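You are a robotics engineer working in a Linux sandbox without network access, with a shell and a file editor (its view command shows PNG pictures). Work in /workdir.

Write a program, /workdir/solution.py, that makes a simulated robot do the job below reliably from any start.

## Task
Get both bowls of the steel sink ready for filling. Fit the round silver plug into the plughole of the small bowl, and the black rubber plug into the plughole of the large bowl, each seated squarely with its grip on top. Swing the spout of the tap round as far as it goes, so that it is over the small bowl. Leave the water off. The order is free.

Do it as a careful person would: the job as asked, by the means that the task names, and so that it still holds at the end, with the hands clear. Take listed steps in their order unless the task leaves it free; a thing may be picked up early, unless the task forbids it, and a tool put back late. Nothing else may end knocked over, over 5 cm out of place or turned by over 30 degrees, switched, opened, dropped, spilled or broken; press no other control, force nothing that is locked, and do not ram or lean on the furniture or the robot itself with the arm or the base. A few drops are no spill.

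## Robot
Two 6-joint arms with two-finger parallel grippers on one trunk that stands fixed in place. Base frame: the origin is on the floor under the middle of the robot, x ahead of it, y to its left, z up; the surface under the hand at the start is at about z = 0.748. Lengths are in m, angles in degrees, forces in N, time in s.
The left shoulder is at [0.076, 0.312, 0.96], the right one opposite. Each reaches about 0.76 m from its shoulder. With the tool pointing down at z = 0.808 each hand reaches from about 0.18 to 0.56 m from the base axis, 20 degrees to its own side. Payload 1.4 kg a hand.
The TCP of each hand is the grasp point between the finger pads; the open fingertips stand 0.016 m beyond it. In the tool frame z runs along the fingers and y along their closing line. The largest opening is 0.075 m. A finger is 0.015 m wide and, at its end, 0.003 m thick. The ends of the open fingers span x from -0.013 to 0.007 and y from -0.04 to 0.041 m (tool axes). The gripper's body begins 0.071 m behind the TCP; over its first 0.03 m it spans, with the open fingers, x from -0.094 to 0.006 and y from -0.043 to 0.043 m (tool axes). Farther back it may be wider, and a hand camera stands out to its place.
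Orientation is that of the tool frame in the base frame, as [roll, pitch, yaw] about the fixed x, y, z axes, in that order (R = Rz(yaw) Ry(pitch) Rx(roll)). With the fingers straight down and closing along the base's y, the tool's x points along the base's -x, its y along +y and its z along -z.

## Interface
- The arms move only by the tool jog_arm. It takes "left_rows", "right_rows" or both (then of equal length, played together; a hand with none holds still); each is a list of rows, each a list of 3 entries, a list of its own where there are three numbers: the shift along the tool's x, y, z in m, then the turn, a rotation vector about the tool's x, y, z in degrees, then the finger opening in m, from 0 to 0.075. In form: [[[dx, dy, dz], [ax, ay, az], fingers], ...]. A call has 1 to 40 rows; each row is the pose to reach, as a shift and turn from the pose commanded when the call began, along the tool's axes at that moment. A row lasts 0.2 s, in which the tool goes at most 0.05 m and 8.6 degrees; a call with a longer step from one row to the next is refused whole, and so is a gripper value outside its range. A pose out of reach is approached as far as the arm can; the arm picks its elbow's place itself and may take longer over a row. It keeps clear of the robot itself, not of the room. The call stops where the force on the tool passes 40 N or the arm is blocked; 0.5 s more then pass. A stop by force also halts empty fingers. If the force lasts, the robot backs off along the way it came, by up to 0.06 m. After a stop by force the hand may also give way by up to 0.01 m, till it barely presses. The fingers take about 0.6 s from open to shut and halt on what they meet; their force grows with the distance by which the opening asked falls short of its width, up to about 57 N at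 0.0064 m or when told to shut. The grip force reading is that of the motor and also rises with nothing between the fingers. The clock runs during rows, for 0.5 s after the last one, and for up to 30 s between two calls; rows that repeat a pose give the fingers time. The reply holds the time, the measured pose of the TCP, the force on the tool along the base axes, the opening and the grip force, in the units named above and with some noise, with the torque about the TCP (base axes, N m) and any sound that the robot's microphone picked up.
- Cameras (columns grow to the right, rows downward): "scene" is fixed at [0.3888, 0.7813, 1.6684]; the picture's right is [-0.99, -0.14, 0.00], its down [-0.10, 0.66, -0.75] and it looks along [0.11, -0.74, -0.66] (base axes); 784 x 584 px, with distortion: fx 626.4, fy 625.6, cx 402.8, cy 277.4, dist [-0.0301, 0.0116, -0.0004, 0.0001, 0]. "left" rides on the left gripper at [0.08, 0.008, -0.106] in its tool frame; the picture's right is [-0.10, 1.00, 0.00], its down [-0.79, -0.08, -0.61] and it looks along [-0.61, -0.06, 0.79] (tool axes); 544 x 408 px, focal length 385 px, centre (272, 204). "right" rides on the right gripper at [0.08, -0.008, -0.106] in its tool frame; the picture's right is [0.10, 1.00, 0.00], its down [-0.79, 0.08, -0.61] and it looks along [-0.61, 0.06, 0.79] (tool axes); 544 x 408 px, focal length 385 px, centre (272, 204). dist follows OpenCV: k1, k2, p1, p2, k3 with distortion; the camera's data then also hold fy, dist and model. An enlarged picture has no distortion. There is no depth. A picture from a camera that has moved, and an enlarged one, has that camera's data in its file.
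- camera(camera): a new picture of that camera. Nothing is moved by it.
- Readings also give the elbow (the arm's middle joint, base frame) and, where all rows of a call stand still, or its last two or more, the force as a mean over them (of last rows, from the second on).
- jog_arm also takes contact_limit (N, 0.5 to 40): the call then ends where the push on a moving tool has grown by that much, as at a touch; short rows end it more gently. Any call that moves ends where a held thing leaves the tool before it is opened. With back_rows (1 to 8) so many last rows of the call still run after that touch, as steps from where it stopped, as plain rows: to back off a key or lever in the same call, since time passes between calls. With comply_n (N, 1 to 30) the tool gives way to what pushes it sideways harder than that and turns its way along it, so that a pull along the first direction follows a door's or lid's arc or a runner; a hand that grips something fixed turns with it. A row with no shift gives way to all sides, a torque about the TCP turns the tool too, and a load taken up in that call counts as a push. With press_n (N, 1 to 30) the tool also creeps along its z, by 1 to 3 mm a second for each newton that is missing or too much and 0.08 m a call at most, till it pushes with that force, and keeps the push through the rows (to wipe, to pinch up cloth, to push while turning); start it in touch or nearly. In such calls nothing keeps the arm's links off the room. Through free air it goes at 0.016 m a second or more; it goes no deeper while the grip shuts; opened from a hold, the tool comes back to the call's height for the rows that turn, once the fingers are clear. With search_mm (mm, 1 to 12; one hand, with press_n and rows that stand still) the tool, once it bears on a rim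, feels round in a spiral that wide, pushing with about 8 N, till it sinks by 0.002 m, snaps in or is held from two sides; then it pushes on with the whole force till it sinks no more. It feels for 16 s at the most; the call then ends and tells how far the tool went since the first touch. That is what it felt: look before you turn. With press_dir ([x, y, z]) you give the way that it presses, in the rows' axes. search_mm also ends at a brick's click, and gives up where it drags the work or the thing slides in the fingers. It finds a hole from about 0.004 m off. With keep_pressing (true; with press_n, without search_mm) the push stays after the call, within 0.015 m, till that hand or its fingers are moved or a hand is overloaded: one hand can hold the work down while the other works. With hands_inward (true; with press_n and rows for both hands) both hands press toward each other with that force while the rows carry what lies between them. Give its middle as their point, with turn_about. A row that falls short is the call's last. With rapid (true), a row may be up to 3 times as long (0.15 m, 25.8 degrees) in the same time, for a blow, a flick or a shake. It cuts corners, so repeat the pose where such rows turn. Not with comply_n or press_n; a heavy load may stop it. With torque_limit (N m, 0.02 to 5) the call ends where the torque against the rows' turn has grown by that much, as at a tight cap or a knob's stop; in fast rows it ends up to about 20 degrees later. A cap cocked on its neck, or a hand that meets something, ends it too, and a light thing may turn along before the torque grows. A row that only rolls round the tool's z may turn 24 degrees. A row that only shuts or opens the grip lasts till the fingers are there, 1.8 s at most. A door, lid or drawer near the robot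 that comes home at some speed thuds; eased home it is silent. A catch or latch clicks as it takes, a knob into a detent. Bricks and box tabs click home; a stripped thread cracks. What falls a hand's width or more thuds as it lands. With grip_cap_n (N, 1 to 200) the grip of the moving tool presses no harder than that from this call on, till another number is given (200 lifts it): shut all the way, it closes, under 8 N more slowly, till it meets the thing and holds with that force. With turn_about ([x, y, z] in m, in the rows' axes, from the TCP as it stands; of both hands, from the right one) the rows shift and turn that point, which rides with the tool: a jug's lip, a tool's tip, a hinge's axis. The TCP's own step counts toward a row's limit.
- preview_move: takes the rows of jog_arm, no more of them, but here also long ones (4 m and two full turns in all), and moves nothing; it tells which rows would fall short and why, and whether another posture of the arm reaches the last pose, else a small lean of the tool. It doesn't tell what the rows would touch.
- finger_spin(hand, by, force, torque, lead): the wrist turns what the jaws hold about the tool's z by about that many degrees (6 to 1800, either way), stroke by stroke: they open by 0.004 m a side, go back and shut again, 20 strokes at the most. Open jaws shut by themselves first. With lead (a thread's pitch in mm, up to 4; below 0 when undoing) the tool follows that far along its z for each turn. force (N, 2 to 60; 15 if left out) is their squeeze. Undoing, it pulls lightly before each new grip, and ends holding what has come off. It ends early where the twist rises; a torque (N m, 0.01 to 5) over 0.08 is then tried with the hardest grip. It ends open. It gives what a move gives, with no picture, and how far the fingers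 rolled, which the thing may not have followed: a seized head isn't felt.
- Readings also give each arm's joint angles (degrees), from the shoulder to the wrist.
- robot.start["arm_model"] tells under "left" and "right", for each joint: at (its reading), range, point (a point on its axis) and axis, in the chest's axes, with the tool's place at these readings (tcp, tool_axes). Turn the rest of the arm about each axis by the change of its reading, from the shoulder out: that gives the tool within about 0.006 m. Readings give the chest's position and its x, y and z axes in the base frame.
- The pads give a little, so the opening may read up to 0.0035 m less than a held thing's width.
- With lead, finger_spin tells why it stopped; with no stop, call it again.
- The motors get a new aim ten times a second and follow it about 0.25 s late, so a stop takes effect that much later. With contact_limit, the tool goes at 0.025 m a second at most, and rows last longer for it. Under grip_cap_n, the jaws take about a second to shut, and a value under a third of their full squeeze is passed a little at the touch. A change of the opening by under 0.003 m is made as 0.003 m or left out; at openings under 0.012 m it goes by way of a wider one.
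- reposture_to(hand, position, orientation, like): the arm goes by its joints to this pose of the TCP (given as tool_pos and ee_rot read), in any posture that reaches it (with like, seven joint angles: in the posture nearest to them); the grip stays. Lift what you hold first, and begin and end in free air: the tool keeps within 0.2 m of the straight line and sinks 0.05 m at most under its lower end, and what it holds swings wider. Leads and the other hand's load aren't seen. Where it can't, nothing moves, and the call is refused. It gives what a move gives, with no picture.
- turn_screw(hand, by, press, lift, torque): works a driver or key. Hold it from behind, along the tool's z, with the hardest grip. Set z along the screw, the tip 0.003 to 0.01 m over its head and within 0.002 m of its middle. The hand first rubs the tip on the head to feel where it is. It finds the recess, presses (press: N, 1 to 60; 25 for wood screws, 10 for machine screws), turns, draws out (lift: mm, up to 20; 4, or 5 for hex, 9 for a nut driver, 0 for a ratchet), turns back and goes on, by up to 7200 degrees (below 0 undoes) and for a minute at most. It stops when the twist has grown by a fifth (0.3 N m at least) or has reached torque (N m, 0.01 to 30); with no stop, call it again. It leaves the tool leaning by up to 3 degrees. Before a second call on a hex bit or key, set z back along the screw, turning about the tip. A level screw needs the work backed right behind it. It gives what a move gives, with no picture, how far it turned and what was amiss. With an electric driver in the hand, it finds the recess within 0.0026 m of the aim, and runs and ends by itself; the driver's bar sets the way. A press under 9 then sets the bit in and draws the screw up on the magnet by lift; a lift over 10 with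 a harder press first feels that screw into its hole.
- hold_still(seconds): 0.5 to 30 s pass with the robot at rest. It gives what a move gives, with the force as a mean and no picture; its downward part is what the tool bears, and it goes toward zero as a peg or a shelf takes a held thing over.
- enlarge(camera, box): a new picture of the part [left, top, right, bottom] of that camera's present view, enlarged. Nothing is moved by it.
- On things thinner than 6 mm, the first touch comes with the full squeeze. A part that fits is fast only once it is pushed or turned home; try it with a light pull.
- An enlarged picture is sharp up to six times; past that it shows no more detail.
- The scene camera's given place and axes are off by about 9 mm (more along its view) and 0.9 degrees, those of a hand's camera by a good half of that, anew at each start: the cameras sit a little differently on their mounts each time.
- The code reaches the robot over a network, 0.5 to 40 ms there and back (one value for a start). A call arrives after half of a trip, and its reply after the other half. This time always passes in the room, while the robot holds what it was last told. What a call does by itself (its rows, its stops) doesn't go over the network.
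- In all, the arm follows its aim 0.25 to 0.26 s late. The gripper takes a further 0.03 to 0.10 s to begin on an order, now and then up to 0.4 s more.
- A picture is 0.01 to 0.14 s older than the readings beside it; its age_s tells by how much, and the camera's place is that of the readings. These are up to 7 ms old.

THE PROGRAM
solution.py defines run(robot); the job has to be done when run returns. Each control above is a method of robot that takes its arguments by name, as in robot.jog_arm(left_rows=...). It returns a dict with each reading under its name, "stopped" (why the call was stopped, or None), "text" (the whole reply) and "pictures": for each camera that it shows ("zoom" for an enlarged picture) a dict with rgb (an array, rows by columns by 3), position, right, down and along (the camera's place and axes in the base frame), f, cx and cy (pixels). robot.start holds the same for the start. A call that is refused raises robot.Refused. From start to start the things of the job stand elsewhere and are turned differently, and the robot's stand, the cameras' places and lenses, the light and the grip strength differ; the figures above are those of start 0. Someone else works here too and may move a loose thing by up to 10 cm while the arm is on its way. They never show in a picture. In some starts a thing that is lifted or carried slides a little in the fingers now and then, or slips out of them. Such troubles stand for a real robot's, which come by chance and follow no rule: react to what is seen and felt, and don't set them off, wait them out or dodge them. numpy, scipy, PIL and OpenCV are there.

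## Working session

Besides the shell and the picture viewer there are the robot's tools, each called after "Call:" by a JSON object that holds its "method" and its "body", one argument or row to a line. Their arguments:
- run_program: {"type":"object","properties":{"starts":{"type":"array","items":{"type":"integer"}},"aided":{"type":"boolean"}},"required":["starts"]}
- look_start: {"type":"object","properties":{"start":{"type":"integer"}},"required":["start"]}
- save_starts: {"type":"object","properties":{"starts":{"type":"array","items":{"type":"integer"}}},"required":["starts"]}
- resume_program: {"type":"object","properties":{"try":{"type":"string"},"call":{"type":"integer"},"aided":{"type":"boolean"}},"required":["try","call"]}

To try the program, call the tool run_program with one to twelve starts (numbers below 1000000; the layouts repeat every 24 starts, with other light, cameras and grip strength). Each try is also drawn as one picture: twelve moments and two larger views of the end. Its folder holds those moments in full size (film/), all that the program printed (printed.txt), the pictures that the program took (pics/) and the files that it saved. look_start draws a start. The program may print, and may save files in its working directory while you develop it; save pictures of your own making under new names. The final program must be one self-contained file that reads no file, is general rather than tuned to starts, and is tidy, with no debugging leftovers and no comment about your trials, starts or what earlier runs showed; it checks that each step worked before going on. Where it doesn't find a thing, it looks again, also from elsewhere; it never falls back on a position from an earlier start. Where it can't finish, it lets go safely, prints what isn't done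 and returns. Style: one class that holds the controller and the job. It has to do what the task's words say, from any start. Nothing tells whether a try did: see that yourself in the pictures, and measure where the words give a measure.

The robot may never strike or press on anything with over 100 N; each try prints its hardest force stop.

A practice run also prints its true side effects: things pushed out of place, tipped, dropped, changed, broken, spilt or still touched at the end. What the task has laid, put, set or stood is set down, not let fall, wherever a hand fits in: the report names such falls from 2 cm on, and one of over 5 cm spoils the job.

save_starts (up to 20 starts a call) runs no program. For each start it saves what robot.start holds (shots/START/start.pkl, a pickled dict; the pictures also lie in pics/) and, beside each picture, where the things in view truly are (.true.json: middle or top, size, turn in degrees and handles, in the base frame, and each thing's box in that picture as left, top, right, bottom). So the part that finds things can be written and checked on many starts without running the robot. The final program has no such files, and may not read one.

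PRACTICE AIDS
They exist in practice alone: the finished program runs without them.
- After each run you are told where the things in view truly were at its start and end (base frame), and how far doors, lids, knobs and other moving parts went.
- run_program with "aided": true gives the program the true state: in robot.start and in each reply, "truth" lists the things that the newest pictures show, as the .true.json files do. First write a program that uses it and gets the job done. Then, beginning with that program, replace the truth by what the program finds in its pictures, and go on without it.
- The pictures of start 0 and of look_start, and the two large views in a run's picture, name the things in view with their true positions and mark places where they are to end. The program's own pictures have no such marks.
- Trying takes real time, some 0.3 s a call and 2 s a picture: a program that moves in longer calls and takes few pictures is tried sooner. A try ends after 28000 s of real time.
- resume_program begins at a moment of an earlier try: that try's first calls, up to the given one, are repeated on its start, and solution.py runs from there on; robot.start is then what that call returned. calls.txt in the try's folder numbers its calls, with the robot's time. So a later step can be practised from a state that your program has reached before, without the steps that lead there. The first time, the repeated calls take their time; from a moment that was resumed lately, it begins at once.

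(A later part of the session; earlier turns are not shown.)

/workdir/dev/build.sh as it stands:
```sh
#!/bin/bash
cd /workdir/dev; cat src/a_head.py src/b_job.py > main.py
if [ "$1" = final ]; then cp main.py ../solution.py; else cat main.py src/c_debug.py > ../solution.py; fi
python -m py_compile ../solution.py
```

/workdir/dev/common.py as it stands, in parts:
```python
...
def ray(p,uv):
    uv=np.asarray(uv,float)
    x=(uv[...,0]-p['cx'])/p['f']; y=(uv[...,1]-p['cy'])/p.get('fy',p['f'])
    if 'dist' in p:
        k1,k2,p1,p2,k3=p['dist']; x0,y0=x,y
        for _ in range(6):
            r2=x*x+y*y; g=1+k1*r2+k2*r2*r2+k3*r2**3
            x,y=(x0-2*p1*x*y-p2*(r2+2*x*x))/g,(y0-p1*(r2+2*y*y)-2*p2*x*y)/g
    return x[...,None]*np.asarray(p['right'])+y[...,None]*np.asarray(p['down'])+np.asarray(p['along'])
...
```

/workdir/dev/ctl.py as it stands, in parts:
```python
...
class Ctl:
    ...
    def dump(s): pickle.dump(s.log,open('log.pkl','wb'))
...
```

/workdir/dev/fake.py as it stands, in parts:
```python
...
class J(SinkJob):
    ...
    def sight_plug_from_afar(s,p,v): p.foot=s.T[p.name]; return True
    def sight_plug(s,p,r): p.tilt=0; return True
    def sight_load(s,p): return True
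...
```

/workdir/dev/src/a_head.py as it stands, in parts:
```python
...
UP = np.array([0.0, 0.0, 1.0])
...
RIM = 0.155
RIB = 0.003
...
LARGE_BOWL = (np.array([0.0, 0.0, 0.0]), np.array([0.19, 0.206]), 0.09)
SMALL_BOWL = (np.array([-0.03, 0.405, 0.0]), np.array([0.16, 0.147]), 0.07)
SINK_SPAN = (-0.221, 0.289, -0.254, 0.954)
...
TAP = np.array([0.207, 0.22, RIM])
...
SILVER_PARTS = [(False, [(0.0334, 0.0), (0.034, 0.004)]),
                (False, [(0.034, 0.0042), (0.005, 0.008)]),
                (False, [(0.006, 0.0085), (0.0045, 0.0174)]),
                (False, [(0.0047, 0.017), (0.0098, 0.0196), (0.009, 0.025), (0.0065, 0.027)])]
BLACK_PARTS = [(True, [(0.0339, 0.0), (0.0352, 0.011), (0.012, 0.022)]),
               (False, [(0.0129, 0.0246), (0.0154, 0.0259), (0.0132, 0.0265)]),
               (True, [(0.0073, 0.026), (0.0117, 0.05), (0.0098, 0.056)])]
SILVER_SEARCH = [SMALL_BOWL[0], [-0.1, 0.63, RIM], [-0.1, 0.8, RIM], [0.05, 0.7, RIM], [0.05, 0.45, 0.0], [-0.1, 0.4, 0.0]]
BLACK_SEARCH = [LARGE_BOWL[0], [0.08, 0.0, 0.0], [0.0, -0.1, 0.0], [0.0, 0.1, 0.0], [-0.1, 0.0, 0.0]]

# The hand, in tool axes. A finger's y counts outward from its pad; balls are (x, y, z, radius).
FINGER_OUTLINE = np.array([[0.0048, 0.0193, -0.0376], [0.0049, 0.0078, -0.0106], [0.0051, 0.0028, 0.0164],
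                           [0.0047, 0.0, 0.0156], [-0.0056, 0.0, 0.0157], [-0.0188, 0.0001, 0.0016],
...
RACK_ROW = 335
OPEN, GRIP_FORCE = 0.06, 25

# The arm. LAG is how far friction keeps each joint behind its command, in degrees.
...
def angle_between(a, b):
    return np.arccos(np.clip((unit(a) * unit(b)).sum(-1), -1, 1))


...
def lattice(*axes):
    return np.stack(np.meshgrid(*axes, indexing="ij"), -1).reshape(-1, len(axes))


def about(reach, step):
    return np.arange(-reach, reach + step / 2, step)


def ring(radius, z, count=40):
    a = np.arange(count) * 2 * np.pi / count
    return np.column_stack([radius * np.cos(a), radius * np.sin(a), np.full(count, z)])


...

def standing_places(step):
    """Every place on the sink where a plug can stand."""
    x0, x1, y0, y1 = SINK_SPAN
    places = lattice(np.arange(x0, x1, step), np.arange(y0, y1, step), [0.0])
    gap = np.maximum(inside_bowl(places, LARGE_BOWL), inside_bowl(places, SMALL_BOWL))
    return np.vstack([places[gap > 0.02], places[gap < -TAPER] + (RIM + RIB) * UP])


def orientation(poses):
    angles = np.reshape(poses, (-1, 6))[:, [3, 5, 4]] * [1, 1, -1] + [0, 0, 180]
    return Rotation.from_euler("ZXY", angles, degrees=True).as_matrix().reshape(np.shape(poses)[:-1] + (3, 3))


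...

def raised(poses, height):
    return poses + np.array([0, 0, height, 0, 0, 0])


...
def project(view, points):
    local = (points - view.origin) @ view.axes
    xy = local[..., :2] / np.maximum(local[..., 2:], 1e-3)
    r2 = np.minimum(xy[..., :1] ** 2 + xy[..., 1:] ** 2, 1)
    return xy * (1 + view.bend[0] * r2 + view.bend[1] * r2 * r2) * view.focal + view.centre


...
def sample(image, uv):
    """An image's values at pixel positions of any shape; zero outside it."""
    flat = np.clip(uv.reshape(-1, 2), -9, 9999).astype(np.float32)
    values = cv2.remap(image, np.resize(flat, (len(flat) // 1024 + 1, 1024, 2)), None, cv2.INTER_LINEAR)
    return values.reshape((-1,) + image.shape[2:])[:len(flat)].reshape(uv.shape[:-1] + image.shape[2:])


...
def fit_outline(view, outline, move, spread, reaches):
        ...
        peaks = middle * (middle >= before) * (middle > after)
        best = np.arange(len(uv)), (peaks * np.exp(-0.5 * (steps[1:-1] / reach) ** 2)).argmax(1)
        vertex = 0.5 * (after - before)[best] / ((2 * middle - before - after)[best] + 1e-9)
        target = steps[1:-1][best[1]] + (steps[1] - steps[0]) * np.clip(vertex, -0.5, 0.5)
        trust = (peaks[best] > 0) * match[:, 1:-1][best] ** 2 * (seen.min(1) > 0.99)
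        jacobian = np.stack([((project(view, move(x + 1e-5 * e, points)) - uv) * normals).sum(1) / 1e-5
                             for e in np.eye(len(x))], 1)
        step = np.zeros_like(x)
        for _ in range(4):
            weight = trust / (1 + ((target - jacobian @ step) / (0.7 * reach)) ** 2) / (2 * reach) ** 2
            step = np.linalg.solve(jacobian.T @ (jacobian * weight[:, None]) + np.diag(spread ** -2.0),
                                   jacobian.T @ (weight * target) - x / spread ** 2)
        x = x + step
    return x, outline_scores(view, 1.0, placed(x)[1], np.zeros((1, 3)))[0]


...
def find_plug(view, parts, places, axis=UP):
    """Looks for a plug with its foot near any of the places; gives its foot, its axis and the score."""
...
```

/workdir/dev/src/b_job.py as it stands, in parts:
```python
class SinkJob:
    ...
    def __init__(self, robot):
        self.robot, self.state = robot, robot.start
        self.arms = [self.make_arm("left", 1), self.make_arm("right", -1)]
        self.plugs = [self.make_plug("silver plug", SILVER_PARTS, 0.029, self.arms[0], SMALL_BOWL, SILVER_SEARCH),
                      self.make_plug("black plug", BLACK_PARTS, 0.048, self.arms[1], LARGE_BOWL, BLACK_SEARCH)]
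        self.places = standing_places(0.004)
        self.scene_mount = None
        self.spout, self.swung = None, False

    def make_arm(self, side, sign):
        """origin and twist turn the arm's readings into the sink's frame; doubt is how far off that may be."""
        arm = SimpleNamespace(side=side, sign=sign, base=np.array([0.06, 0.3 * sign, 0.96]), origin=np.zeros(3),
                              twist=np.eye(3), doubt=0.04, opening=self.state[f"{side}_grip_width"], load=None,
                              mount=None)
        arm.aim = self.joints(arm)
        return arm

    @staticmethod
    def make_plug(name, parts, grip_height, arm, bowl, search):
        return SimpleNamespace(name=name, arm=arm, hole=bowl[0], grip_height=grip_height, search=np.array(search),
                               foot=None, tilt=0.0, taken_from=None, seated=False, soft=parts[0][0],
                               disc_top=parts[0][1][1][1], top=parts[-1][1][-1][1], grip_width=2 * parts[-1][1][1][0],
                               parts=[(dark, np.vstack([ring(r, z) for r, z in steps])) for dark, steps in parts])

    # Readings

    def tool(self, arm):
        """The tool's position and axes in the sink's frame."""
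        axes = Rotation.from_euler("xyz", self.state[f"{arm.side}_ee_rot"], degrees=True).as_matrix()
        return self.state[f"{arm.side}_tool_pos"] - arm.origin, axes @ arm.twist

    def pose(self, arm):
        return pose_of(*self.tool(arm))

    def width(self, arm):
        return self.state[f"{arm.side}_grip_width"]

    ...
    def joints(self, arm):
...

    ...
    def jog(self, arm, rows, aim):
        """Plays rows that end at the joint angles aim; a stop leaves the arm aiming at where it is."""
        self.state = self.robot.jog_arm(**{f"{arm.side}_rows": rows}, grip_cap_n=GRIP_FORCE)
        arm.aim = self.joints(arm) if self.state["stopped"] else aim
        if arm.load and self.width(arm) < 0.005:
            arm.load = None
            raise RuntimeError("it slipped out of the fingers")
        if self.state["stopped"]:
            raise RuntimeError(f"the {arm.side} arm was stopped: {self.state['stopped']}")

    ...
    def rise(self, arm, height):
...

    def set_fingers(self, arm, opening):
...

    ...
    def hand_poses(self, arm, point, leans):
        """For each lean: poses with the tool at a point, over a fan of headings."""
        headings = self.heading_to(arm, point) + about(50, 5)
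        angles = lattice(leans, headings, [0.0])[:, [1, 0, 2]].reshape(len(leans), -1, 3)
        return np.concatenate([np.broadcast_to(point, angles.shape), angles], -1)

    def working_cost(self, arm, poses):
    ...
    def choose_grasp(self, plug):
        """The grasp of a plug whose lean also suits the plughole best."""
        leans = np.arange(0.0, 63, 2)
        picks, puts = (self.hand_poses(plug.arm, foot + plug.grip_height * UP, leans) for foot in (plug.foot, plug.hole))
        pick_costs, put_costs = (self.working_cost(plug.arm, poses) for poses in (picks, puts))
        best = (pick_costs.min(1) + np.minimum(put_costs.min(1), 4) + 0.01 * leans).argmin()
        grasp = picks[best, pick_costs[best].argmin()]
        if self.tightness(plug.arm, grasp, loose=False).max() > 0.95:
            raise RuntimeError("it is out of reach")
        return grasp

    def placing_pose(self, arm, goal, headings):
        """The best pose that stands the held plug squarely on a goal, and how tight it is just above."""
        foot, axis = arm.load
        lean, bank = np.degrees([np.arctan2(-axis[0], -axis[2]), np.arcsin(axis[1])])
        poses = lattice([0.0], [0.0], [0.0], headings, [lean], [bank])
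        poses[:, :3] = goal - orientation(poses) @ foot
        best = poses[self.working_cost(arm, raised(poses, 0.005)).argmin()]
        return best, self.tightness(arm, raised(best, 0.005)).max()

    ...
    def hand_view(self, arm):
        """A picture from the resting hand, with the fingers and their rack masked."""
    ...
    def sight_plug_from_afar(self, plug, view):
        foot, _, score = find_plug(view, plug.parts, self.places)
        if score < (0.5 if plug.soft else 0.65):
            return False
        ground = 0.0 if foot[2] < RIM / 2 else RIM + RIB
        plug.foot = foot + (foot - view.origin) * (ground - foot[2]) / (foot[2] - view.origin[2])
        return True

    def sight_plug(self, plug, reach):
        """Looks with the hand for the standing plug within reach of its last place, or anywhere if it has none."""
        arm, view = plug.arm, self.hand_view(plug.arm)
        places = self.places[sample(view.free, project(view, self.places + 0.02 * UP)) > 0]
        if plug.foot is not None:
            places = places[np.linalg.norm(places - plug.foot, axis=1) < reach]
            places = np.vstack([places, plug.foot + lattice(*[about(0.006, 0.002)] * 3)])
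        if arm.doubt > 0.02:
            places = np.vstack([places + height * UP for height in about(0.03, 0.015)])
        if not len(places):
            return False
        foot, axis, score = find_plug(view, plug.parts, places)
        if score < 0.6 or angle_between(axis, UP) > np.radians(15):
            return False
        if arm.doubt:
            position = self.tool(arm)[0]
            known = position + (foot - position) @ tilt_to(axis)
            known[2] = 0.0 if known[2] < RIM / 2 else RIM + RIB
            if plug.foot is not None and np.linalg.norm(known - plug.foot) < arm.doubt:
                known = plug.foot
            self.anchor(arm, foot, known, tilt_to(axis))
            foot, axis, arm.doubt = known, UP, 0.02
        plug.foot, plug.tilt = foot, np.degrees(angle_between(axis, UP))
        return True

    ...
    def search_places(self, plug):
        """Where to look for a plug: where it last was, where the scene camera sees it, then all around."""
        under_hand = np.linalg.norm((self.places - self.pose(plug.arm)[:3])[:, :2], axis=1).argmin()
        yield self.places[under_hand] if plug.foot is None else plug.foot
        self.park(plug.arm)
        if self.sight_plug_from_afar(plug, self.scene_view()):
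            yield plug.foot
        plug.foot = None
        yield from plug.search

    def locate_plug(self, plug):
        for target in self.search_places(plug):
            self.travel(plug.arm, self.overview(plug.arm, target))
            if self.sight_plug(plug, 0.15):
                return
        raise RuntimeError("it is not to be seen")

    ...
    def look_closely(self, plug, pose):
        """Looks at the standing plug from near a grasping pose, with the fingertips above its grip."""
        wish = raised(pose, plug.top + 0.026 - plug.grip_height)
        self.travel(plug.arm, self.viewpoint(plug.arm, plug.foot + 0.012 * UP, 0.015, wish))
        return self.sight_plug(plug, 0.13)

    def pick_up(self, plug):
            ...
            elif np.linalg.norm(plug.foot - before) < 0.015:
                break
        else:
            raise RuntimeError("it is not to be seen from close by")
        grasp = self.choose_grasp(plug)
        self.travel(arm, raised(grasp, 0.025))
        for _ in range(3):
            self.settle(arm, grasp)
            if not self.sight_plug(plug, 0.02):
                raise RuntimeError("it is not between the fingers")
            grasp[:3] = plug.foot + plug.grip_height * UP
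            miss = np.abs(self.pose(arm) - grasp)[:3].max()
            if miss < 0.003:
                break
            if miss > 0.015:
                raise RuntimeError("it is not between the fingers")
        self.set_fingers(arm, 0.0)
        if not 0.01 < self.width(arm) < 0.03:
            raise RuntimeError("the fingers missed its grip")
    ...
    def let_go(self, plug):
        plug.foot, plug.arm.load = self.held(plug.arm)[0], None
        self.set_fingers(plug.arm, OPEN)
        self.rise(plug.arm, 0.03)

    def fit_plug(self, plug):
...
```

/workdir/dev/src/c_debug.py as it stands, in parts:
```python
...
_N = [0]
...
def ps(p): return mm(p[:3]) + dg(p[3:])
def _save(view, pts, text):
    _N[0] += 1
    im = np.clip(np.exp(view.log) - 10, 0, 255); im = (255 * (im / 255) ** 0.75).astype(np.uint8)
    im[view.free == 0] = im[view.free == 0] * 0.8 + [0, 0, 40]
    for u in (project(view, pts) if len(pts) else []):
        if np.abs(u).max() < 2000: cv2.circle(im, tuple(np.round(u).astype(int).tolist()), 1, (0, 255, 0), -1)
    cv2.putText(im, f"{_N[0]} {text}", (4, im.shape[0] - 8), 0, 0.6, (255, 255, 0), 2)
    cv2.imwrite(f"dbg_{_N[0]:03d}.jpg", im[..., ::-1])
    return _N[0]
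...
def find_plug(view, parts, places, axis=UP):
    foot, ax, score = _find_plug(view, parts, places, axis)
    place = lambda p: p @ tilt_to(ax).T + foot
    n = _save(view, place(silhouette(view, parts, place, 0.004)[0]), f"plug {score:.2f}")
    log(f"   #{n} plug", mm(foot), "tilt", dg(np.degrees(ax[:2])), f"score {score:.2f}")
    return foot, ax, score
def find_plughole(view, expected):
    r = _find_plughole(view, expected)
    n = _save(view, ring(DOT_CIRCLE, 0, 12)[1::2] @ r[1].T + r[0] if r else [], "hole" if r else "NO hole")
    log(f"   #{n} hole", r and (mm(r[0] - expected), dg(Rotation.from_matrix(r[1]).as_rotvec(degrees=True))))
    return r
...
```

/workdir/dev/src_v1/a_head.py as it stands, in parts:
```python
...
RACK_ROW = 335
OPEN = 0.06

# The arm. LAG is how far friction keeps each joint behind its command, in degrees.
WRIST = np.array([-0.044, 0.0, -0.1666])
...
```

```bash
cd /workdir/dev && cat > rep.py <<'EOF'
class Src:
    def __init__(s,p): s.p=p; s.t=open(p).read()
    def rep(s,old,new,n=1):
        assert s.t.count(old)==n,(s.t.count(old),old); s.t=s.t.replace(old,new)
    def cut(s,start,end,new):
        i=s.t.index(start); j=s.t.index(end,i) if end else len(s.t); s.t=s.t[:i]+new+s.t[j:]
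    def save(s): open(s.p,'w').write(s.t)
a,b,c=(Src('/workdir/dev/src/'+n) for n in ('a_head.py','b_job.py','c_debug.py'))
def save(): a.save(); b.save(); c.save()
EOF
python - <<'EOF'
from rep import *
a.rep('OPEN, GRIP_FORCE = 0.06, 25\n','OPEN = 0.06\nBITE = np.array([-0.004, 0.0, 0.005])\n')
a.rep('''# The hand, in tool axes. A finger's y counts outward from its pad; balls are (x, y, z, radius).''','''# The hand, in tool axes. A finger's y counts outward from its pad; balls are (x, y, z, radius).
# BITE is where a plug's knob lies between the pads.''')
a.rep('''def standing_places(step):
    """Every place on the sink where a plug can stand."""
    x0, x1, y0, y1 = SINK_SPAN
    places = lattice(np.arange(x0, x1, step), np.arange(y0, y1, step), [0.0])
''','''def standing_places(y0, y1):
    """Every place on a stretch of the sink, short of the tap, where a plug can stand."""
    places = lattice(np.arange(SINK_SPAN[0], TAP[0] - 0.04, 0.004), np.arange(y0, y1, 0.004), [0.0])
''')
a.rep('''def raised(poses, height):''','''def holding(place, point, angles):
    """Poses with the given angles that bring a point of the tool's frame to a place."""
    poses = np.concatenate([np.zeros_like(angles), angles], -1)
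    poses[..., :3] = place - orientation(poses) @ point
    return poses


def raised(poses, height):''')
a.cut('SILVER_SEARCH =','\n# The hand, in tool','''SILVER_SEARCH = [[-0.1, 0.66, RIM], [-0.1, 0.8, RIM], [0.05, 0.7, RIM], SMALL_BOWL[0], [0.05, 0.4, 0], [-0.1, 0.4, 0]]
BLACK_SEARCH = [LARGE_BOWL[0], [0.08, 0, 0], [0, -0.1, 0], [0, 0.1, 0], [-0.1, 0, 0]]
''')
b.rep(', grip_cap_n=GRIP_FORCE','')
b.rep('''        self.plugs = [self.make_plug("silver plug", SILVER_PARTS, 0.029, self.arms[0], SMALL_BOWL, SILVER_SEARCH),
                      self.make_plug("black plug", BLACK_PARTS, 0.048, self.arms[1], LARGE_BOWL, BLACK_SEARCH)]
        self.places = standing_places(0.004)
''','''        self.plugs = [self.make_plug("silver plug", SILVER_PARTS, 0.023, self.arms[0], SMALL_BOWL, SILVER_SEARCH),
                      self.make_plug("black plug", BLACK_PARTS, 0.043, self.arms[1], LARGE_BOWL, BLACK_SEARCH)]
''')
b.rep('opening=self.state[f"{side}_grip_width"], load=None,\n                              mount=None)\n        arm.aim = self.joints(arm)','load=None, mount=None)\n        arm.aim, arm.opening = self.joints(arm), min(self.width(arm), 0.075)')
b.cut('    def make_plug(','    # Readings','''    def make_plug(name, parts, knob_height, arm, bowl, search):
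        return SimpleNamespace(name=name, arm=arm, hole=bowl[0], knob=knob_height * UP, search=np.array(search),
                               places=standing_places(*sorted([TAP[1], SINK_SPAN[2 + (arm.sign > 0)]])),
                               foot=None, tilt=0.0, taken_from=None, seated=False, soft=parts[0][0],
                               disc_top=parts[0][1][1][1], top=parts[-1][1][-1][1], grip_width=2 * parts[-1][1][1][0],
                               parts=[(dark, np.vstack([ring(r, z) for r, z in steps])) for dark, steps in parts])

''')
b.rep('''        """For each lean: poses with the tool at a point, over a fan of headings."""''','''        """For each lean: poses that bite on a point, over a fan of headings."""''')
b.rep('''        angles = lattice(leans, headings, [0.0])[:, [1, 0, 2]].reshape(len(leans), -1, 3)
        return np.concatenate([np.broadcast_to(point, angles.shape), angles], -1)
''','''        return holding(point, BITE, lattice(leans, headings, [0.0])[:, [1, 0, 2]].reshape(len(leans), -1, 3))
''')
b.rep('foot + plug.grip_height * UP, leans','foot + plug.knob, leans')
b.rep('''        poses = lattice([0.0], [0.0], [0.0], headings, [lean], [bank])
        poses[:, :3] = goal - orientation(poses) @ foot
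''','''        poses = holding(goal, foot, lattice(headings, [lean], [bank]))
''')
b.rep('''find_plug(view, plug.parts, self.places)
        if score < (0.5 if plug.soft else 0.65):''','''find_plug(view, plug.parts, plug.places)
        if score < 0.5:''')
b.cut('    def sight_plug(self','        if arm.doubt > 0.02:','''    def sight_plug(self, plug, around, reach):
        """Looks with the hand for the plug, standing within reach of a place."""
        arm, view = plug.arm, self.hand_view(plug.arm)
        places = plug.places[np.linalg.norm((plug.places - around)[:, :2], axis=1) < reach]
        places = places[sample(view.free, project(view, places + 0.02 * UP)) > 0]
        places = np.vstack([places, around + lattice(*[about(0.006, 0.002)] * 3)])
''')
b.rep('''        if not len(places):
            return False
''','')
b.rep('''        if score < 0.6 or angle_between(axis, UP) > np.radians(15):
''','''        ground = 0.0 if foot[2] < RIM / 2 else RIM + RIB
        if score < 0.6 or angle_between(axis, UP) > np.radians(15) or abs(foot[2] - ground) > 0.018 + arm.doubt:
''')
b.rep('known[2] = 0.0 if known[2] < RIM / 2 else RIM + RIB','known[2] = ground')
b.rep('''np.linalg.norm((self.places - self.pose(plug.arm)[:3])[:, :2], axis=1).argmin()
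        yield self.places[under_hand] if plug.foot is None else plug.foot
''','''np.linalg.norm((plug.places - self.pose(plug.arm)[:3])[:, :2], axis=1).argmin()
        yield plug.places[under_hand] if plug.foot is None else plug.foot
''')
b.rep('if self.sight_plug(plug, 0.15):','if self.sight_plug(plug, target, 0.16):')
b.rep('raised(pose, plug.top + 0.026 - plug.grip_height)','raised(pose, plug.top + 0.02 - plug.knob[2])')
b.rep('return self.sight_plug(plug, 0.13)','return self.sight_plug(plug, plug.foot, 0.13)')
b.rep('self.sight_plug(plug, 0.02)','self.sight_plug(plug, plug.foot, 0.02)')
b.rep('grasp[:3] = plug.foot + plug.grip_height * UP','grasp = holding(plug.foot + plug.knob, BITE, grasp[3:])')
b.rep('''        self.set_fingers(plug.arm, OPEN)
        self.rise(plug.arm, 0.03)
''','''        self.set_fingers(plug.arm, plug.grip_width + 0.01)
        self.rise(plug.arm, 0.008)
        self.set_fingers(plug.arm, OPEN)
        self.sight_plug(plug, plug.foot, 0.02)
        self.rise(plug.arm, 0.03)
''')
b.rep('for _ in range(4):\n                if not plug.seated','for _ in range(6):\n                if not plug.seated')
c.rep('''def _save(view, pts, text):
    _N[0] += 1
''','''def _save(view, pts, text, **more):
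    _N[0] += 1
    d = {k: v for k, v in vars(view).items() if k not in ("log", "slopes")}
    pickle.dump(dict(d, rgb=cv2.imencode(".png", np.clip(np.exp(view.log) - 9.5, 0, 255).astype(np.uint8))[1], free=cv2.imencode(".png", view.free)[1], **more), open(f"view_{_N[0]:03d}.pkl", "wb"))
''')
c.rep('''f"plug {score:.2f}")''','''f"plug {score:.2f}", foot=foot, axis=ax, parts=parts, score=score)''')
c.rep('''"hole" if r else "NO hole")''','''"hole" if r else "NO hole", hole=r, expected=expected)''')
save()
f=open('fake.py').read().replace("def sight_plug(s,p,r)","def sight_plug(s,p,a,r)"); open('fake.py','w').write(f)
EOF
./build.sh && timeout 550 python fake.py | grep -v "^Done" | cut -c1-220
```

```text
0 [True, True] True 4s 3s 57 | G(6,16,0.62) P(-32,16,0.28f) G(-4,44,0.11) P(29,44,0.25cam) S(r,215-132,skew40,lean85) S(l,151-118,skew0,lean75) maxroute 0.92q3
1 [True, True] True 4s 3s 57 | G(0,16,0.62) P(-32,16,0.28f) G(-5,40,0.02) P(29,40,0.15cam) S(r,215-132,skew40,lean85) S(l,151-118,skew0,lean75) maxroute 0.91q3
2 [True, True] True 4s 3s 57 | G(9,30,0.63) P(-37,30,0.62cam) G(2,18,0.00) P(-1,18,0.00f) S(r,215-132,skew40,lean85) S(l,151-118,skew0,lean75) maxroute 0.86q3
3 [True, True] True 4s 3s 57 | G(17,26,0.63) P(-35,26,0.46cam) G(2,42,0.19) P(30,42,0.20cam) S(r,215-142,skew30,lean85) S(l,154-118,skew10,lean85) maxroute 0.58f
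4 [True, True] True 4s 3s 57 | G(15,24,0.63) P(-35,24,0.36cam) G(-0,36,0.12) P(24,36,0.22cam) S(r,215-148,skew30,lean85) S(l,158-118,skew10,lean85) maxroute 0.58f
5 [True, True] True 4s 3s 49 | G(2,20,0.63) P(-37,20,0.29f) G(-3,18,0.00) P(-6,18,0.00f) S(r,215-130,skew30,lean85) maxroute 0.91q3
6 [True, True] True 4s 3s 55 | G(4,18,0.63) P(-37,18,0.28f) G(3,26,0.00) P(15,26,0.11cam) S(r,215-138,skew40,lean85) S(l,151-118,skew0,lean75) maxroute 0.58f
7 [True, True] True 4s 3s 57 | G(5,16,0.62) P(-32,16,0.28f) G(-3,28,0.06) P(14,28,0.20cam) S(r,215-132,skew40,lean85) S(l,151-118,skew0,lean75) maxroute 0.90q3
8 [True, True] True 4s 3s 49 | G(17,26,0.63) P(-36,26,0.45cam) G(-8,26,0.00) P(-21,26,0.11cam) S(r,215-125,skew30,lean85) maxroute 0.97q3
9 [True, True] True 4s 2s 54 | G(21,8,0.61) P(39,8,0.27f) G(12,32,0.00) P(25,32,0.06cam) S(r,215-145,skew40,lean85) S(l,156-118,skew0,lean75) maxroute 0.58f
10 [True, True] True 5s 3s 57 | G(6,24,0.63) P(-35,24,0.36cam) G(2,32,0.11) P(24,32,0.09cam) S(r,215-148,skew30,lean85) S(l,158-118,skew10,lean85) maxroute 0.58f
11 [True, True] True 4s 3s 57 | G(-6,30,0.63) P(-35,30,0.64cam) G(-5,58,0.50) P(-40,58,0.34cam) S(r,215-138,skew30,lean85) S(l,151-118,skew20,lean80) maxroute 0.73L
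12 [True, True] True 6s 5s 54 | G(22,20,0.63) P(-35,20,0.29f) G(14,44,0.00) P(29,44,0.27cam) S(r,215-160,skew30,lean85) S(l,171-118,skew10,lean85) maxroute 0.72f
13 [True, True] True 4s 3s 57 | G(2,28,0.63) P(-35,28,0.55cam) G(-5,46,0.05) P(30,46,0.29cam) S(r,215-142,skew30,lean85) S(l,154-118,skew10,lean85) maxroute 0.58f
14 [True, True] True 3s 2s 55 | G(32,12,0.62) P(-27,12,0.28f) G(12,18,0.06) P(5,18,0.00f) S(r,215-138,skew40,lean85) S(l,151-118,skew0,lean75) maxroute 0.58f
15 [True, True] True 4s 3s 57 | G(2,16,0.62) P(-32,16,0.28f) G(-9,32,0.00) P(19,32,0.24cam) S(r,215-132,skew40,lean85) S(l,151-118,skew0,lean75) maxroute 0.89q3
16 [True, True] True 4s 3s 57 | G(13,16,0.62) P(-32,16,0.28f) G(-0,20,0.00) P(-1,20,0.01cam) S(r,215-132,skew40,lean85) S(l,151-118,skew0,lean75) maxroute 0.91q3
17 [True, True] True 5s 4s 49 | G(2,26,0.63) P(-36,26,0.45cam) G(-6,28,0.19) P(-26,28,0.07cam) S(r,215-125,skew30,lean85) maxroute 0.93q3
18 [True, True] True 4s 2s 57 | G(9,16,0.62) P(-32,16,0.28f) G(13,18,0.06) P(-1,18,0.00f) S(r,215-132,skew40,lean85) S(l,151-118,skew0,lean75) maxroute 0.90q3
19 [True, True] True 4s 3s 57 | G(-0,16,0.62) P(-32,16,0.28f) G(0,40,0.12) P(29,40,0.15cam) S(r,215-132,skew40,lean85) S(l,151-118,skew0,lean75) maxroute 0.87q3
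20 [True, True] True 4s 3s 57 | G(12,16,0.62) P(-32,16,0.28f) G(-6,42,0.00) P(29,42,0.21cam) S(r,215-132,skew40,lean85) S(l,151-118,skew0,lean75) maxroute 0.90q3
21 [True, True] True 4s 2s 56 | G(-1,20,0.63) P(-37,20,0.29f) G(18,18,0.10) P(-1,18,0.00f) S(r,215-132,skew40,lean85) S(l,151-118,skew0,lean75) maxroute 0.90q3
22 [True, True] True 6s 4s 57 | G(20,26,0.63) P(-35,26,0.46cam) G(-3,34,0.00) P(25,34,0.16cam) S(r,215-142,skew30,lean85) S(l,154-118,skew10,lean85) maxroute 0.58f
23 [True, True] True 5s 3s 49 | G(-2,24,0.63) P(-37,24,0.35cam) G(-8,26,0.00) P(-21,26,0.12cam) S(r,215-130,skew30,lean85) maxroute 0.92q3
```

Call:
{"method": "run_program", "body": {
  "starts": [4,5,6,7,8,9,10,11]
}}

```text
start 4: the program ran to its end; ended at 273 s after 174 calls; force stops 0; side effects: none; picture: runs/012_start4/film.png
truly, at the start (base frame, m): plug middle [0.53, 0.426, 0.919], turned 135.0 degrees; small bowl plughole top [0.605, 0.15, 0.748], turned -90.0 degrees; large bowl plug middle [0.682, -0.301, 0.776], turned -63.0 degrees; large bowl plughole top [0.635, -0.255, 0.748], turned -90.0 degrees; tap spout middle [0.714, -0.093, 1.017], turned to 50.0 degrees (shut 0.0, open 115.0)
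truly, at the end (base frame, m): plug middle [0.602, 0.149, 0.761], turned 84.0 degrees; small bowl plughole top [0.605, 0.15, 0.748], turned -90.0 degrees; large bowl plug middle [0.634, -0.249, 0.776], turned -84.0 degrees; large bowl plughole top [0.635, -0.255, 0.748], turned -90.0 degrees; tap spout middle [0.735, 0.056, 1.017], turned to 115.0 degrees (shut 0.0, open 115.0); dish liquid bottle middle [0.33, -0.605, 0.852], turned -100.0 degrees
truly, parts that move: tap spout turns from 0 (shut) to 115 (open) degrees: 50 at the start, 28.6 to 115 on the way, 115 at the end; mixer tap lever turns from 0 (shut) to 28 (open) degrees: -0 at the start, -0 to -0 on the way, -0 at the end
Done.
END [(np.True_, '[-0.7,-0.3,-1.2]'), (np.True_, '[6.4,5.7,0.5]')] True 141.0 pics 33 t 272.8

start 5: the program ran to its end; ended at 226 s after 148 calls; force stops 0; side effects: none; picture: runs/012_start5/film.png
truly, at the start (base frame, m): plug middle [0.491, 0.317, 0.919], turned 156.0 degrees; small bowl plughole top [0.555, 0.05, 0.748], turned -90.0 degrees; large bowl plug middle [0.596, -0.329, 0.776], turned 146.0 degrees; large bowl plughole top [0.585, -0.355, 0.748], turned -90.0 degrees; tap spout middle [0.664, -0.193, 1.017], turned to 50.0 degrees (shut 0.0, open 115.0); pot scraper middle [0.683, -0.234, 0.815], turned -90.0 degrees; mixer tap lever middle [0.787, -0.144, 1.009], turned to -0.0 degrees (shut 0.0, open 28.0)
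truly, at the end (base frame, m): plug middle [0.554, 0.049, 0.761], turned 107.0 degrees; small bowl plughole top [0.555, 0.05, 0.748], turned -90.0 degrees; large bowl plug middle [0.584, -0.357, 0.776], turned 155.0 degrees; large bowl plughole top [0.585, -0.355, 0.748], turned -90.0 degrees; tap spout middle [0.685, -0.044, 1.017], turned to 115.0 degrees (shut 0.0, open 115.0)
truly, parts that move: tap spout turns from 0 (shut) to 115 (open) degrees: 50 at the start, 50 to 115 on the way, 115 at the end; mixer tap lever turns from 0 (shut) to 28 (open) degrees: -0 at the start, -0 to -0 on the way, -0 at the end
Done.
END [(np.True_, '[-10.0,-1.3,-3.1]'), (np.True_, '[5.3,2.9,-10.8]')] True 142.0 pics 31 t 225.6

start 6: the program ran to its end; ended at 246 s after 165 calls; force stops 0; side effects: none; picture: runs/012_start6/film.png
truly, at the start (base frame, m): plug middle [0.55, 0.333, 0.919], turned 173.0 degrees; small bowl plughole top [0.555, 0.15, 0.748], turned -90.0 degrees; large bowl plug middle [0.636, -0.272, 0.776], turned 126.0 degrees; large bowl plughole top [0.585, -0.255, 0.748], turned -90.0 degrees; tap spout middle [0.664, -0.093, 1.017], turned to 50.0 degrees (shut 0.0, open 115.0); pot scraper middle [0.683, -0.134, 0.815], turned -90.0 degrees; dish liquid bottle middle [0.28, -0.605, 0.852], turned -100.0 degrees; mixer tap lever middle [0.787, -0.044, 1.009], turned to -0.0 degrees (shut 0.0, open 28.0)
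truly, at the end (base frame, m): plug middle [0.553, 0.15, 0.761], turned 139.0 degrees; small bowl plughole top [0.555, 0.15, 0.748], turned -90.0 degrees; large bowl plug middle [0.586, -0.259, 0.776], turned 134.0 degrees; large bowl plughole top [0.585, -0.255, 0.748], turned -90.0 degrees; tap spout middle [0.685, 0.056, 1.017], turned to 115.0 degrees (shut 0.0, open 115.0); garden spray trigger middle [0.065, -0.607, 1.018], turned to -0.0 degrees (shut 0.0, open 20.0); dish liquid bottle middle [0.28, -0.605, 0.852], turned -100.0 degrees; garden spray bottle middle [0.096, -0.616, 0.918], turned -105.0 degrees; lemon cleaner bottle middle [0.243, -0.746, 0.893], turned -10.0 degrees; lemon cleaner trigger middle [0.238, -0.774, 0.968], turned to -0.0 degrees (shut 0.0, open 20.0)
truly, parts that move: tap spout turns from 0 (shut) to 115 (open) degrees: 50 at the start, 50 to 115 on the way, 115 at the end; mixer tap lever turns from 0 (shut) to 28 (open) degrees: -0 at the start, -0 to -0 on the way, -0 at the end; garden spray trigger turns from 0 (shut) to 20 (open) degrees: -0 at the start, -0 to -0 on the way, -0 at the end; lemon cleaner trigger turns from 0 (shut) to 20 (open) degrees: -0 at the start, -0 to -0 on the way, -0 at the end
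Done.
END [(np.True_, '[-2.8,-0.3,1.6]'), (np.True_, '[-0.5,7.2,-8.9]')] True 138.0 pics 32 t 245.9

start 7: the program ran to its end; ended at 218 s after 148 calls; force stops 0; side effects: none; picture: runs/012_start7/film.png
truly, at the start (base frame, m): plug middle [0.529, 0.34, 0.919], turned 70.0 degrees; small bowl plughole top [0.555, 0.1, 0.748], turned -90.0 degrees; large bowl plug middle [0.646, -0.333, 0.776], turned -178.0 degrees; large bowl plughole top [0.585, -0.305, 0.748], turned -90.0 degrees; tap spout middle [0.664, -0.143, 1.017], turned to 50.0 degrees (shut 0.0, open 115.0); pot scraper middle [0.683, -0.184, 0.815], turned -90.0 degrees; mixer tap lever middle [0.787, -0.094, 1.009], turned to -0.0 degrees (shut 0.0, open 28.0); dish liquid bottle middle [0.28, -0.655, 0.852], turned -100.0 degrees
truly, at the end (base frame, m): plug middle [0.554, 0.103, 0.761], turned 46.0 degrees; small bowl plughole top [0.555, 0.1, 0.748], turned -90.0 degrees; large bowl plug middle [0.586, -0.308, 0.776], turned 170.0 degrees; large bowl plughole top [0.585, -0.305, 0.748], turned -90.0 degrees; tap spout middle [0.685, 0.006, 1.017], turned to 115.0 degrees (shut 0.0, open 115.0); garden spray trigger middle [0.065, -0.657, 1.018], turned to -0.0 degrees (shut 0.0, open 20.0); dish liquid bottle middle [0.28, -0.655, 0.852], turned -100.0 degrees; garden spray bottle middle [0.096, -0.666, 0.918], turned -105.0 degrees; lemon cleaner bottle middle [0.243, -0.796, 0.893], turned -10.0 degrees
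truly, parts that move: tap spout turns from 0 (shut) to 115 (open) degrees: 50 at the start, 50 to 115 on the way, 115 at the end; mixer tap lever turns from 0 (shut) to 28 (open) degrees: -0 at the start, -0 to -0 on the way, -0 at the end; garden spray trigger turns from 0 (shut) to 20 (open) degrees: -0 at the start, -0 to -0 on the way, -0 at the end
Done.
END [(np.True_, '[4.6,7.4,6.6]'), (np.True_, '[2.2,2.5,-9.4]')] True 138.0 pics 30 t 217.8

start 8: the program ran to its end; ended at 226 s after 148 calls; force stops 0; side effects: none; picture: runs/012_start8/film.png
truly, at the start (base frame, m): plug middle [0.48, 0.425, 0.919], turned -13.0 degrees; small bowl plughole top [0.555, 0.0, 0.748], turned -90.0 degrees; large bowl plug middle [0.625, -0.381, 0.776], turned 96.0 degrees; large bowl plughole top [0.585, -0.405, 0.748], turned -90.0 degrees; tap spout middle [0.664, -0.243, 1.017], turned to 50.0 degrees (shut 0.0, open 115.0); dish liquid bottle middle [0.28, -0.755, 0.852], turned -100.0 degrees; garden spray bottle middle [0.096, -0.766, 0.918], turned -105.0 degrees; lemon cleaner bottle middle [0.243, -0.896, 0.893], turned -10.0 degrees
truly, at the end (base frame, m): plug middle [0.556, 0.004, 0.761], turned -69.0 degrees; small bowl plughole top [0.555, 0.0, 0.748], turned -90.0 degrees; large bowl plug middle [0.585, -0.404, 0.776], turned 71.0 degrees; large bowl plughole top [0.585, -0.405, 0.748], turned -90.0 degrees; tap spout middle [0.685, -0.094, 1.017], turned to 115.0 degrees (shut 0.0, open 115.0); dish liquid bottle middle [0.28, -0.755, 0.852], turned -100.0 degrees
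truly, parts that move: tap spout turns from 0 (shut) to 115 (open) degrees: 50 at the start, 50 to 115 on the way, 115 at the end; mixer tap lever turns from 0 (shut) to 28 (open) degrees: -0 at the start, -0 to -0 on the way, -0 at the end
Done.
END [(np.True_, '[-3.9,2.9,2.1]'), (np.True_, '[1.9,6.1,-3.0]')] True 138.0 pics 30 t 225.5

start 9: the program ran to its end; ended at 237 s after 156 calls; force stops 0; side effects: none; picture: runs/012_start9/film.png
truly, at the start (base frame, m): plug middle [0.423, 0.442, 0.919], turned -91.0 degrees; small bowl plughole top [0.555, 0.2, 0.748], turned -90.0 degrees; large bowl plug middle [0.647, -0.178, 0.776], turned 9.0 degrees; large bowl plughole top [0.585, -0.205, 0.748], turned -90.0 degrees; tap spout middle [0.664, -0.043, 1.017], turned to 50.0 degrees (shut 0.0, open 115.0); pot scraper middle [0.683, -0.084, 0.815], turned -90.0 degrees; dish liquid bottle middle [0.28, -0.555, 0.852], turned -100.0 degrees; mixer tap lever middle [0.787, 0.006, 1.009], turned to -0.0 degrees (shut 0.0, open 28.0)
truly, at the end (base frame, m): plug middle [0.553, 0.2, 0.761], turned -84.0 degrees; small bowl plughole top [0.555, 0.2, 0.748], turned -90.0 degrees; large bowl plug middle [0.584, -0.208, 0.776], turned 22.0 degrees; large bowl plughole top [0.585, -0.205, 0.748], turned -90.0 degrees; tap spout middle [0.685, 0.106, 1.017], turned to 115.0 degrees (shut 0.0, open 115.0); garden spray trigger middle [0.065, -0.557, 1.018], turned to -0.0 degrees (shut 0.0, open 20.0); dish liquid bottle middle [0.28, -0.555, 0.852], turned -100.0 degrees; garden spray bottle middle [0.096, -0.566, 0.918], turned -105.0 degrees; lemon cleaner bottle middle [0.243, -0.696, 0.893], turned -10.0 degrees
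truly, parts that move: tap spout turns from 0 (shut) to 115 (open) degrees: 50 at the start, 50 to 115 on the way, 115 at the end; mixer tap lever turns from 0 (shut) to 28 (open) degrees: -0 at the start, -0 to -0 on the way, -0 at the end; garden spray trigger turns from 0 (shut) to 20 (open) degrees: -0 at the start, -0 to -0 on the way, -0 at the end
Done.
END [(np.True_, '[1.5,-1.9,-4.0]'), (np.True_, '[-3.8,5.3,-8.3]')] True 139.0 pics 30 t 237.0

start 10: the program ran to its end; ended at 261 s after 171 calls; force stops 0; side effects: none; picture: runs/012_start10/film.png
truly, at the start (base frame, m): plug middle [0.474, 0.344, 0.919], turned -43.0 degrees; small bowl plughole top [0.605, 0.15, 0.748], turned -90.0 degrees; large bowl plug middle [0.665, -0.283, 0.776], turned -108.0 degrees; large bowl plughole top [0.635, -0.255, 0.748], turned -90.0 degrees; tap spout middle [0.714, -0.093, 1.017], turned to 50.0 degrees (shut 0.0, open 115.0); dish liquid bottle middle [0.33, -0.605, 0.852], turned -100.0 degrees; garden spray bottle middle [0.146, -0.616, 0.918], turned -105.0 degrees; garden spray trigger middle [0.115, -0.607, 1.018], turned to -0.0 degrees (shut 0.0, open 20.0); lemon cleaner bottle middle [0.293, -0.746, 0.893], turned -10.0 degrees
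truly, at the end (base frame, m): plug middle [0.603, 0.151, 0.761], turned -75.0 degrees; small bowl plughole top [0.605, 0.15, 0.748], turned -90.0 degrees; large bowl plug middle [0.634, -0.258, 0.776], turned -82.0 degrees; large bowl plughole top [0.635, -0.255, 0.748], turned -90.0 degrees; tap spout middle [0.735, 0.056, 1.017], turned to 115.0 degrees (shut 0.0, open 115.0); garden spray trigger middle [0.115, -0.607, 1.018], turned to -0.0 degrees (shut 0.0, open 20.0); garden spray bottle middle [0.146, -0.616, 0.918], turned -105.0 degrees; dish liquid bottle middle [0.33, -0.605, 0.852], turned -100.0 degrees; lemon cleaner bottle middle [0.293, -0.746, 0.893], turned -10.0 degrees
truly, parts that move: tap spout turns from 0 (shut) to 115 (open) degrees: 50 at the start, 50 to 115 on the way, 115 at the end; garden spray trigger turns from 0 (shut) to 20 (open) degrees: -0 at the start, -0 to -0 on the way, -0 at the end; mixer tap lever turns from 0 (shut) to 28 (open) degrees: -0 at the start, -0 to -0 on the way, -0 at the end
Done.
END [(np.True_, '[-1.7,2.8,-2.5]'), (np.True_, '[1.9,2.2,-9.7]')] True 140.0 pics 35 t 260.7

start 11: the program ran to its end; ended at 428 s after 302 calls; force stops 0; side effects: none; picture: runs/012_start11/film.png
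truly, at the start (base frame, m): plug middle [0.503, 0.254, 0.919], turned -85.0 degrees; small bowl plughole top [0.605, 0.05, 0.748], turned -90.0 degrees; large bowl plug middle [0.764, -0.358, 0.776], turned 23.0 degrees; large bowl plughole top [0.635, -0.355, 0.748], turned -90.0 degrees; tap spout middle [0.714, -0.193, 1.017], turned to 50.0 degrees (shut 0.0, open 115.0); dish liquid bottle middle [0.33, -0.705, 0.852], turned -100.0 degrees; pot scraper middle [0.733, -0.234, 0.815], turned -90.0 degrees; garden spray bottle middle [0.146, -0.716, 0.918], turned -105.0 degrees
truly, at the end (base frame, m): plug middle [0.603, 0.053, 0.761], turned -115.0 degrees; small bowl plughole top [0.605, 0.05, 0.748], turned -90.0 degrees; large bowl plug middle [0.631, -0.353, 0.776], turned -10.0 degrees; large bowl plughole top [0.635, -0.355, 0.748], turned -90.0 degrees; tap spout middle [0.735, -0.044, 1.017], turned to 115.0 degrees (shut 0.0, open 115.0); dish liquid bottle middle [0.33, -0.705, 0.852], turned -100.0 degrees; garden spray bottle middle [0.146, -0.716, 0.918], turned -105.0 degrees
truly, parts that move: tap spout turns from 0 (shut) to 115 (open) degrees: 50 at the start, 50 to 115 on the way, 115 at the end; garden spray trigger turns from 0 (shut) to 20 (open) degrees: -0 at the start, -0 to -0 on the way, -0 at the end; mixer tap lever turns from 0 (shut) to 28 (open) degrees: -0 at the start, -0 to -0 on the way, -0 at the end
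black plug: it is not between the fingers
black plug: it is not between the fingers
black plug: it is not between the fingers
black plug: it is not between the fingers
Done.
END [(np.True_, '[-6.3,-0.7,2.0]'), (np.True_, '[5.6,12.1,-2.2]')] True 137.0 pics 64 t 427.9
```

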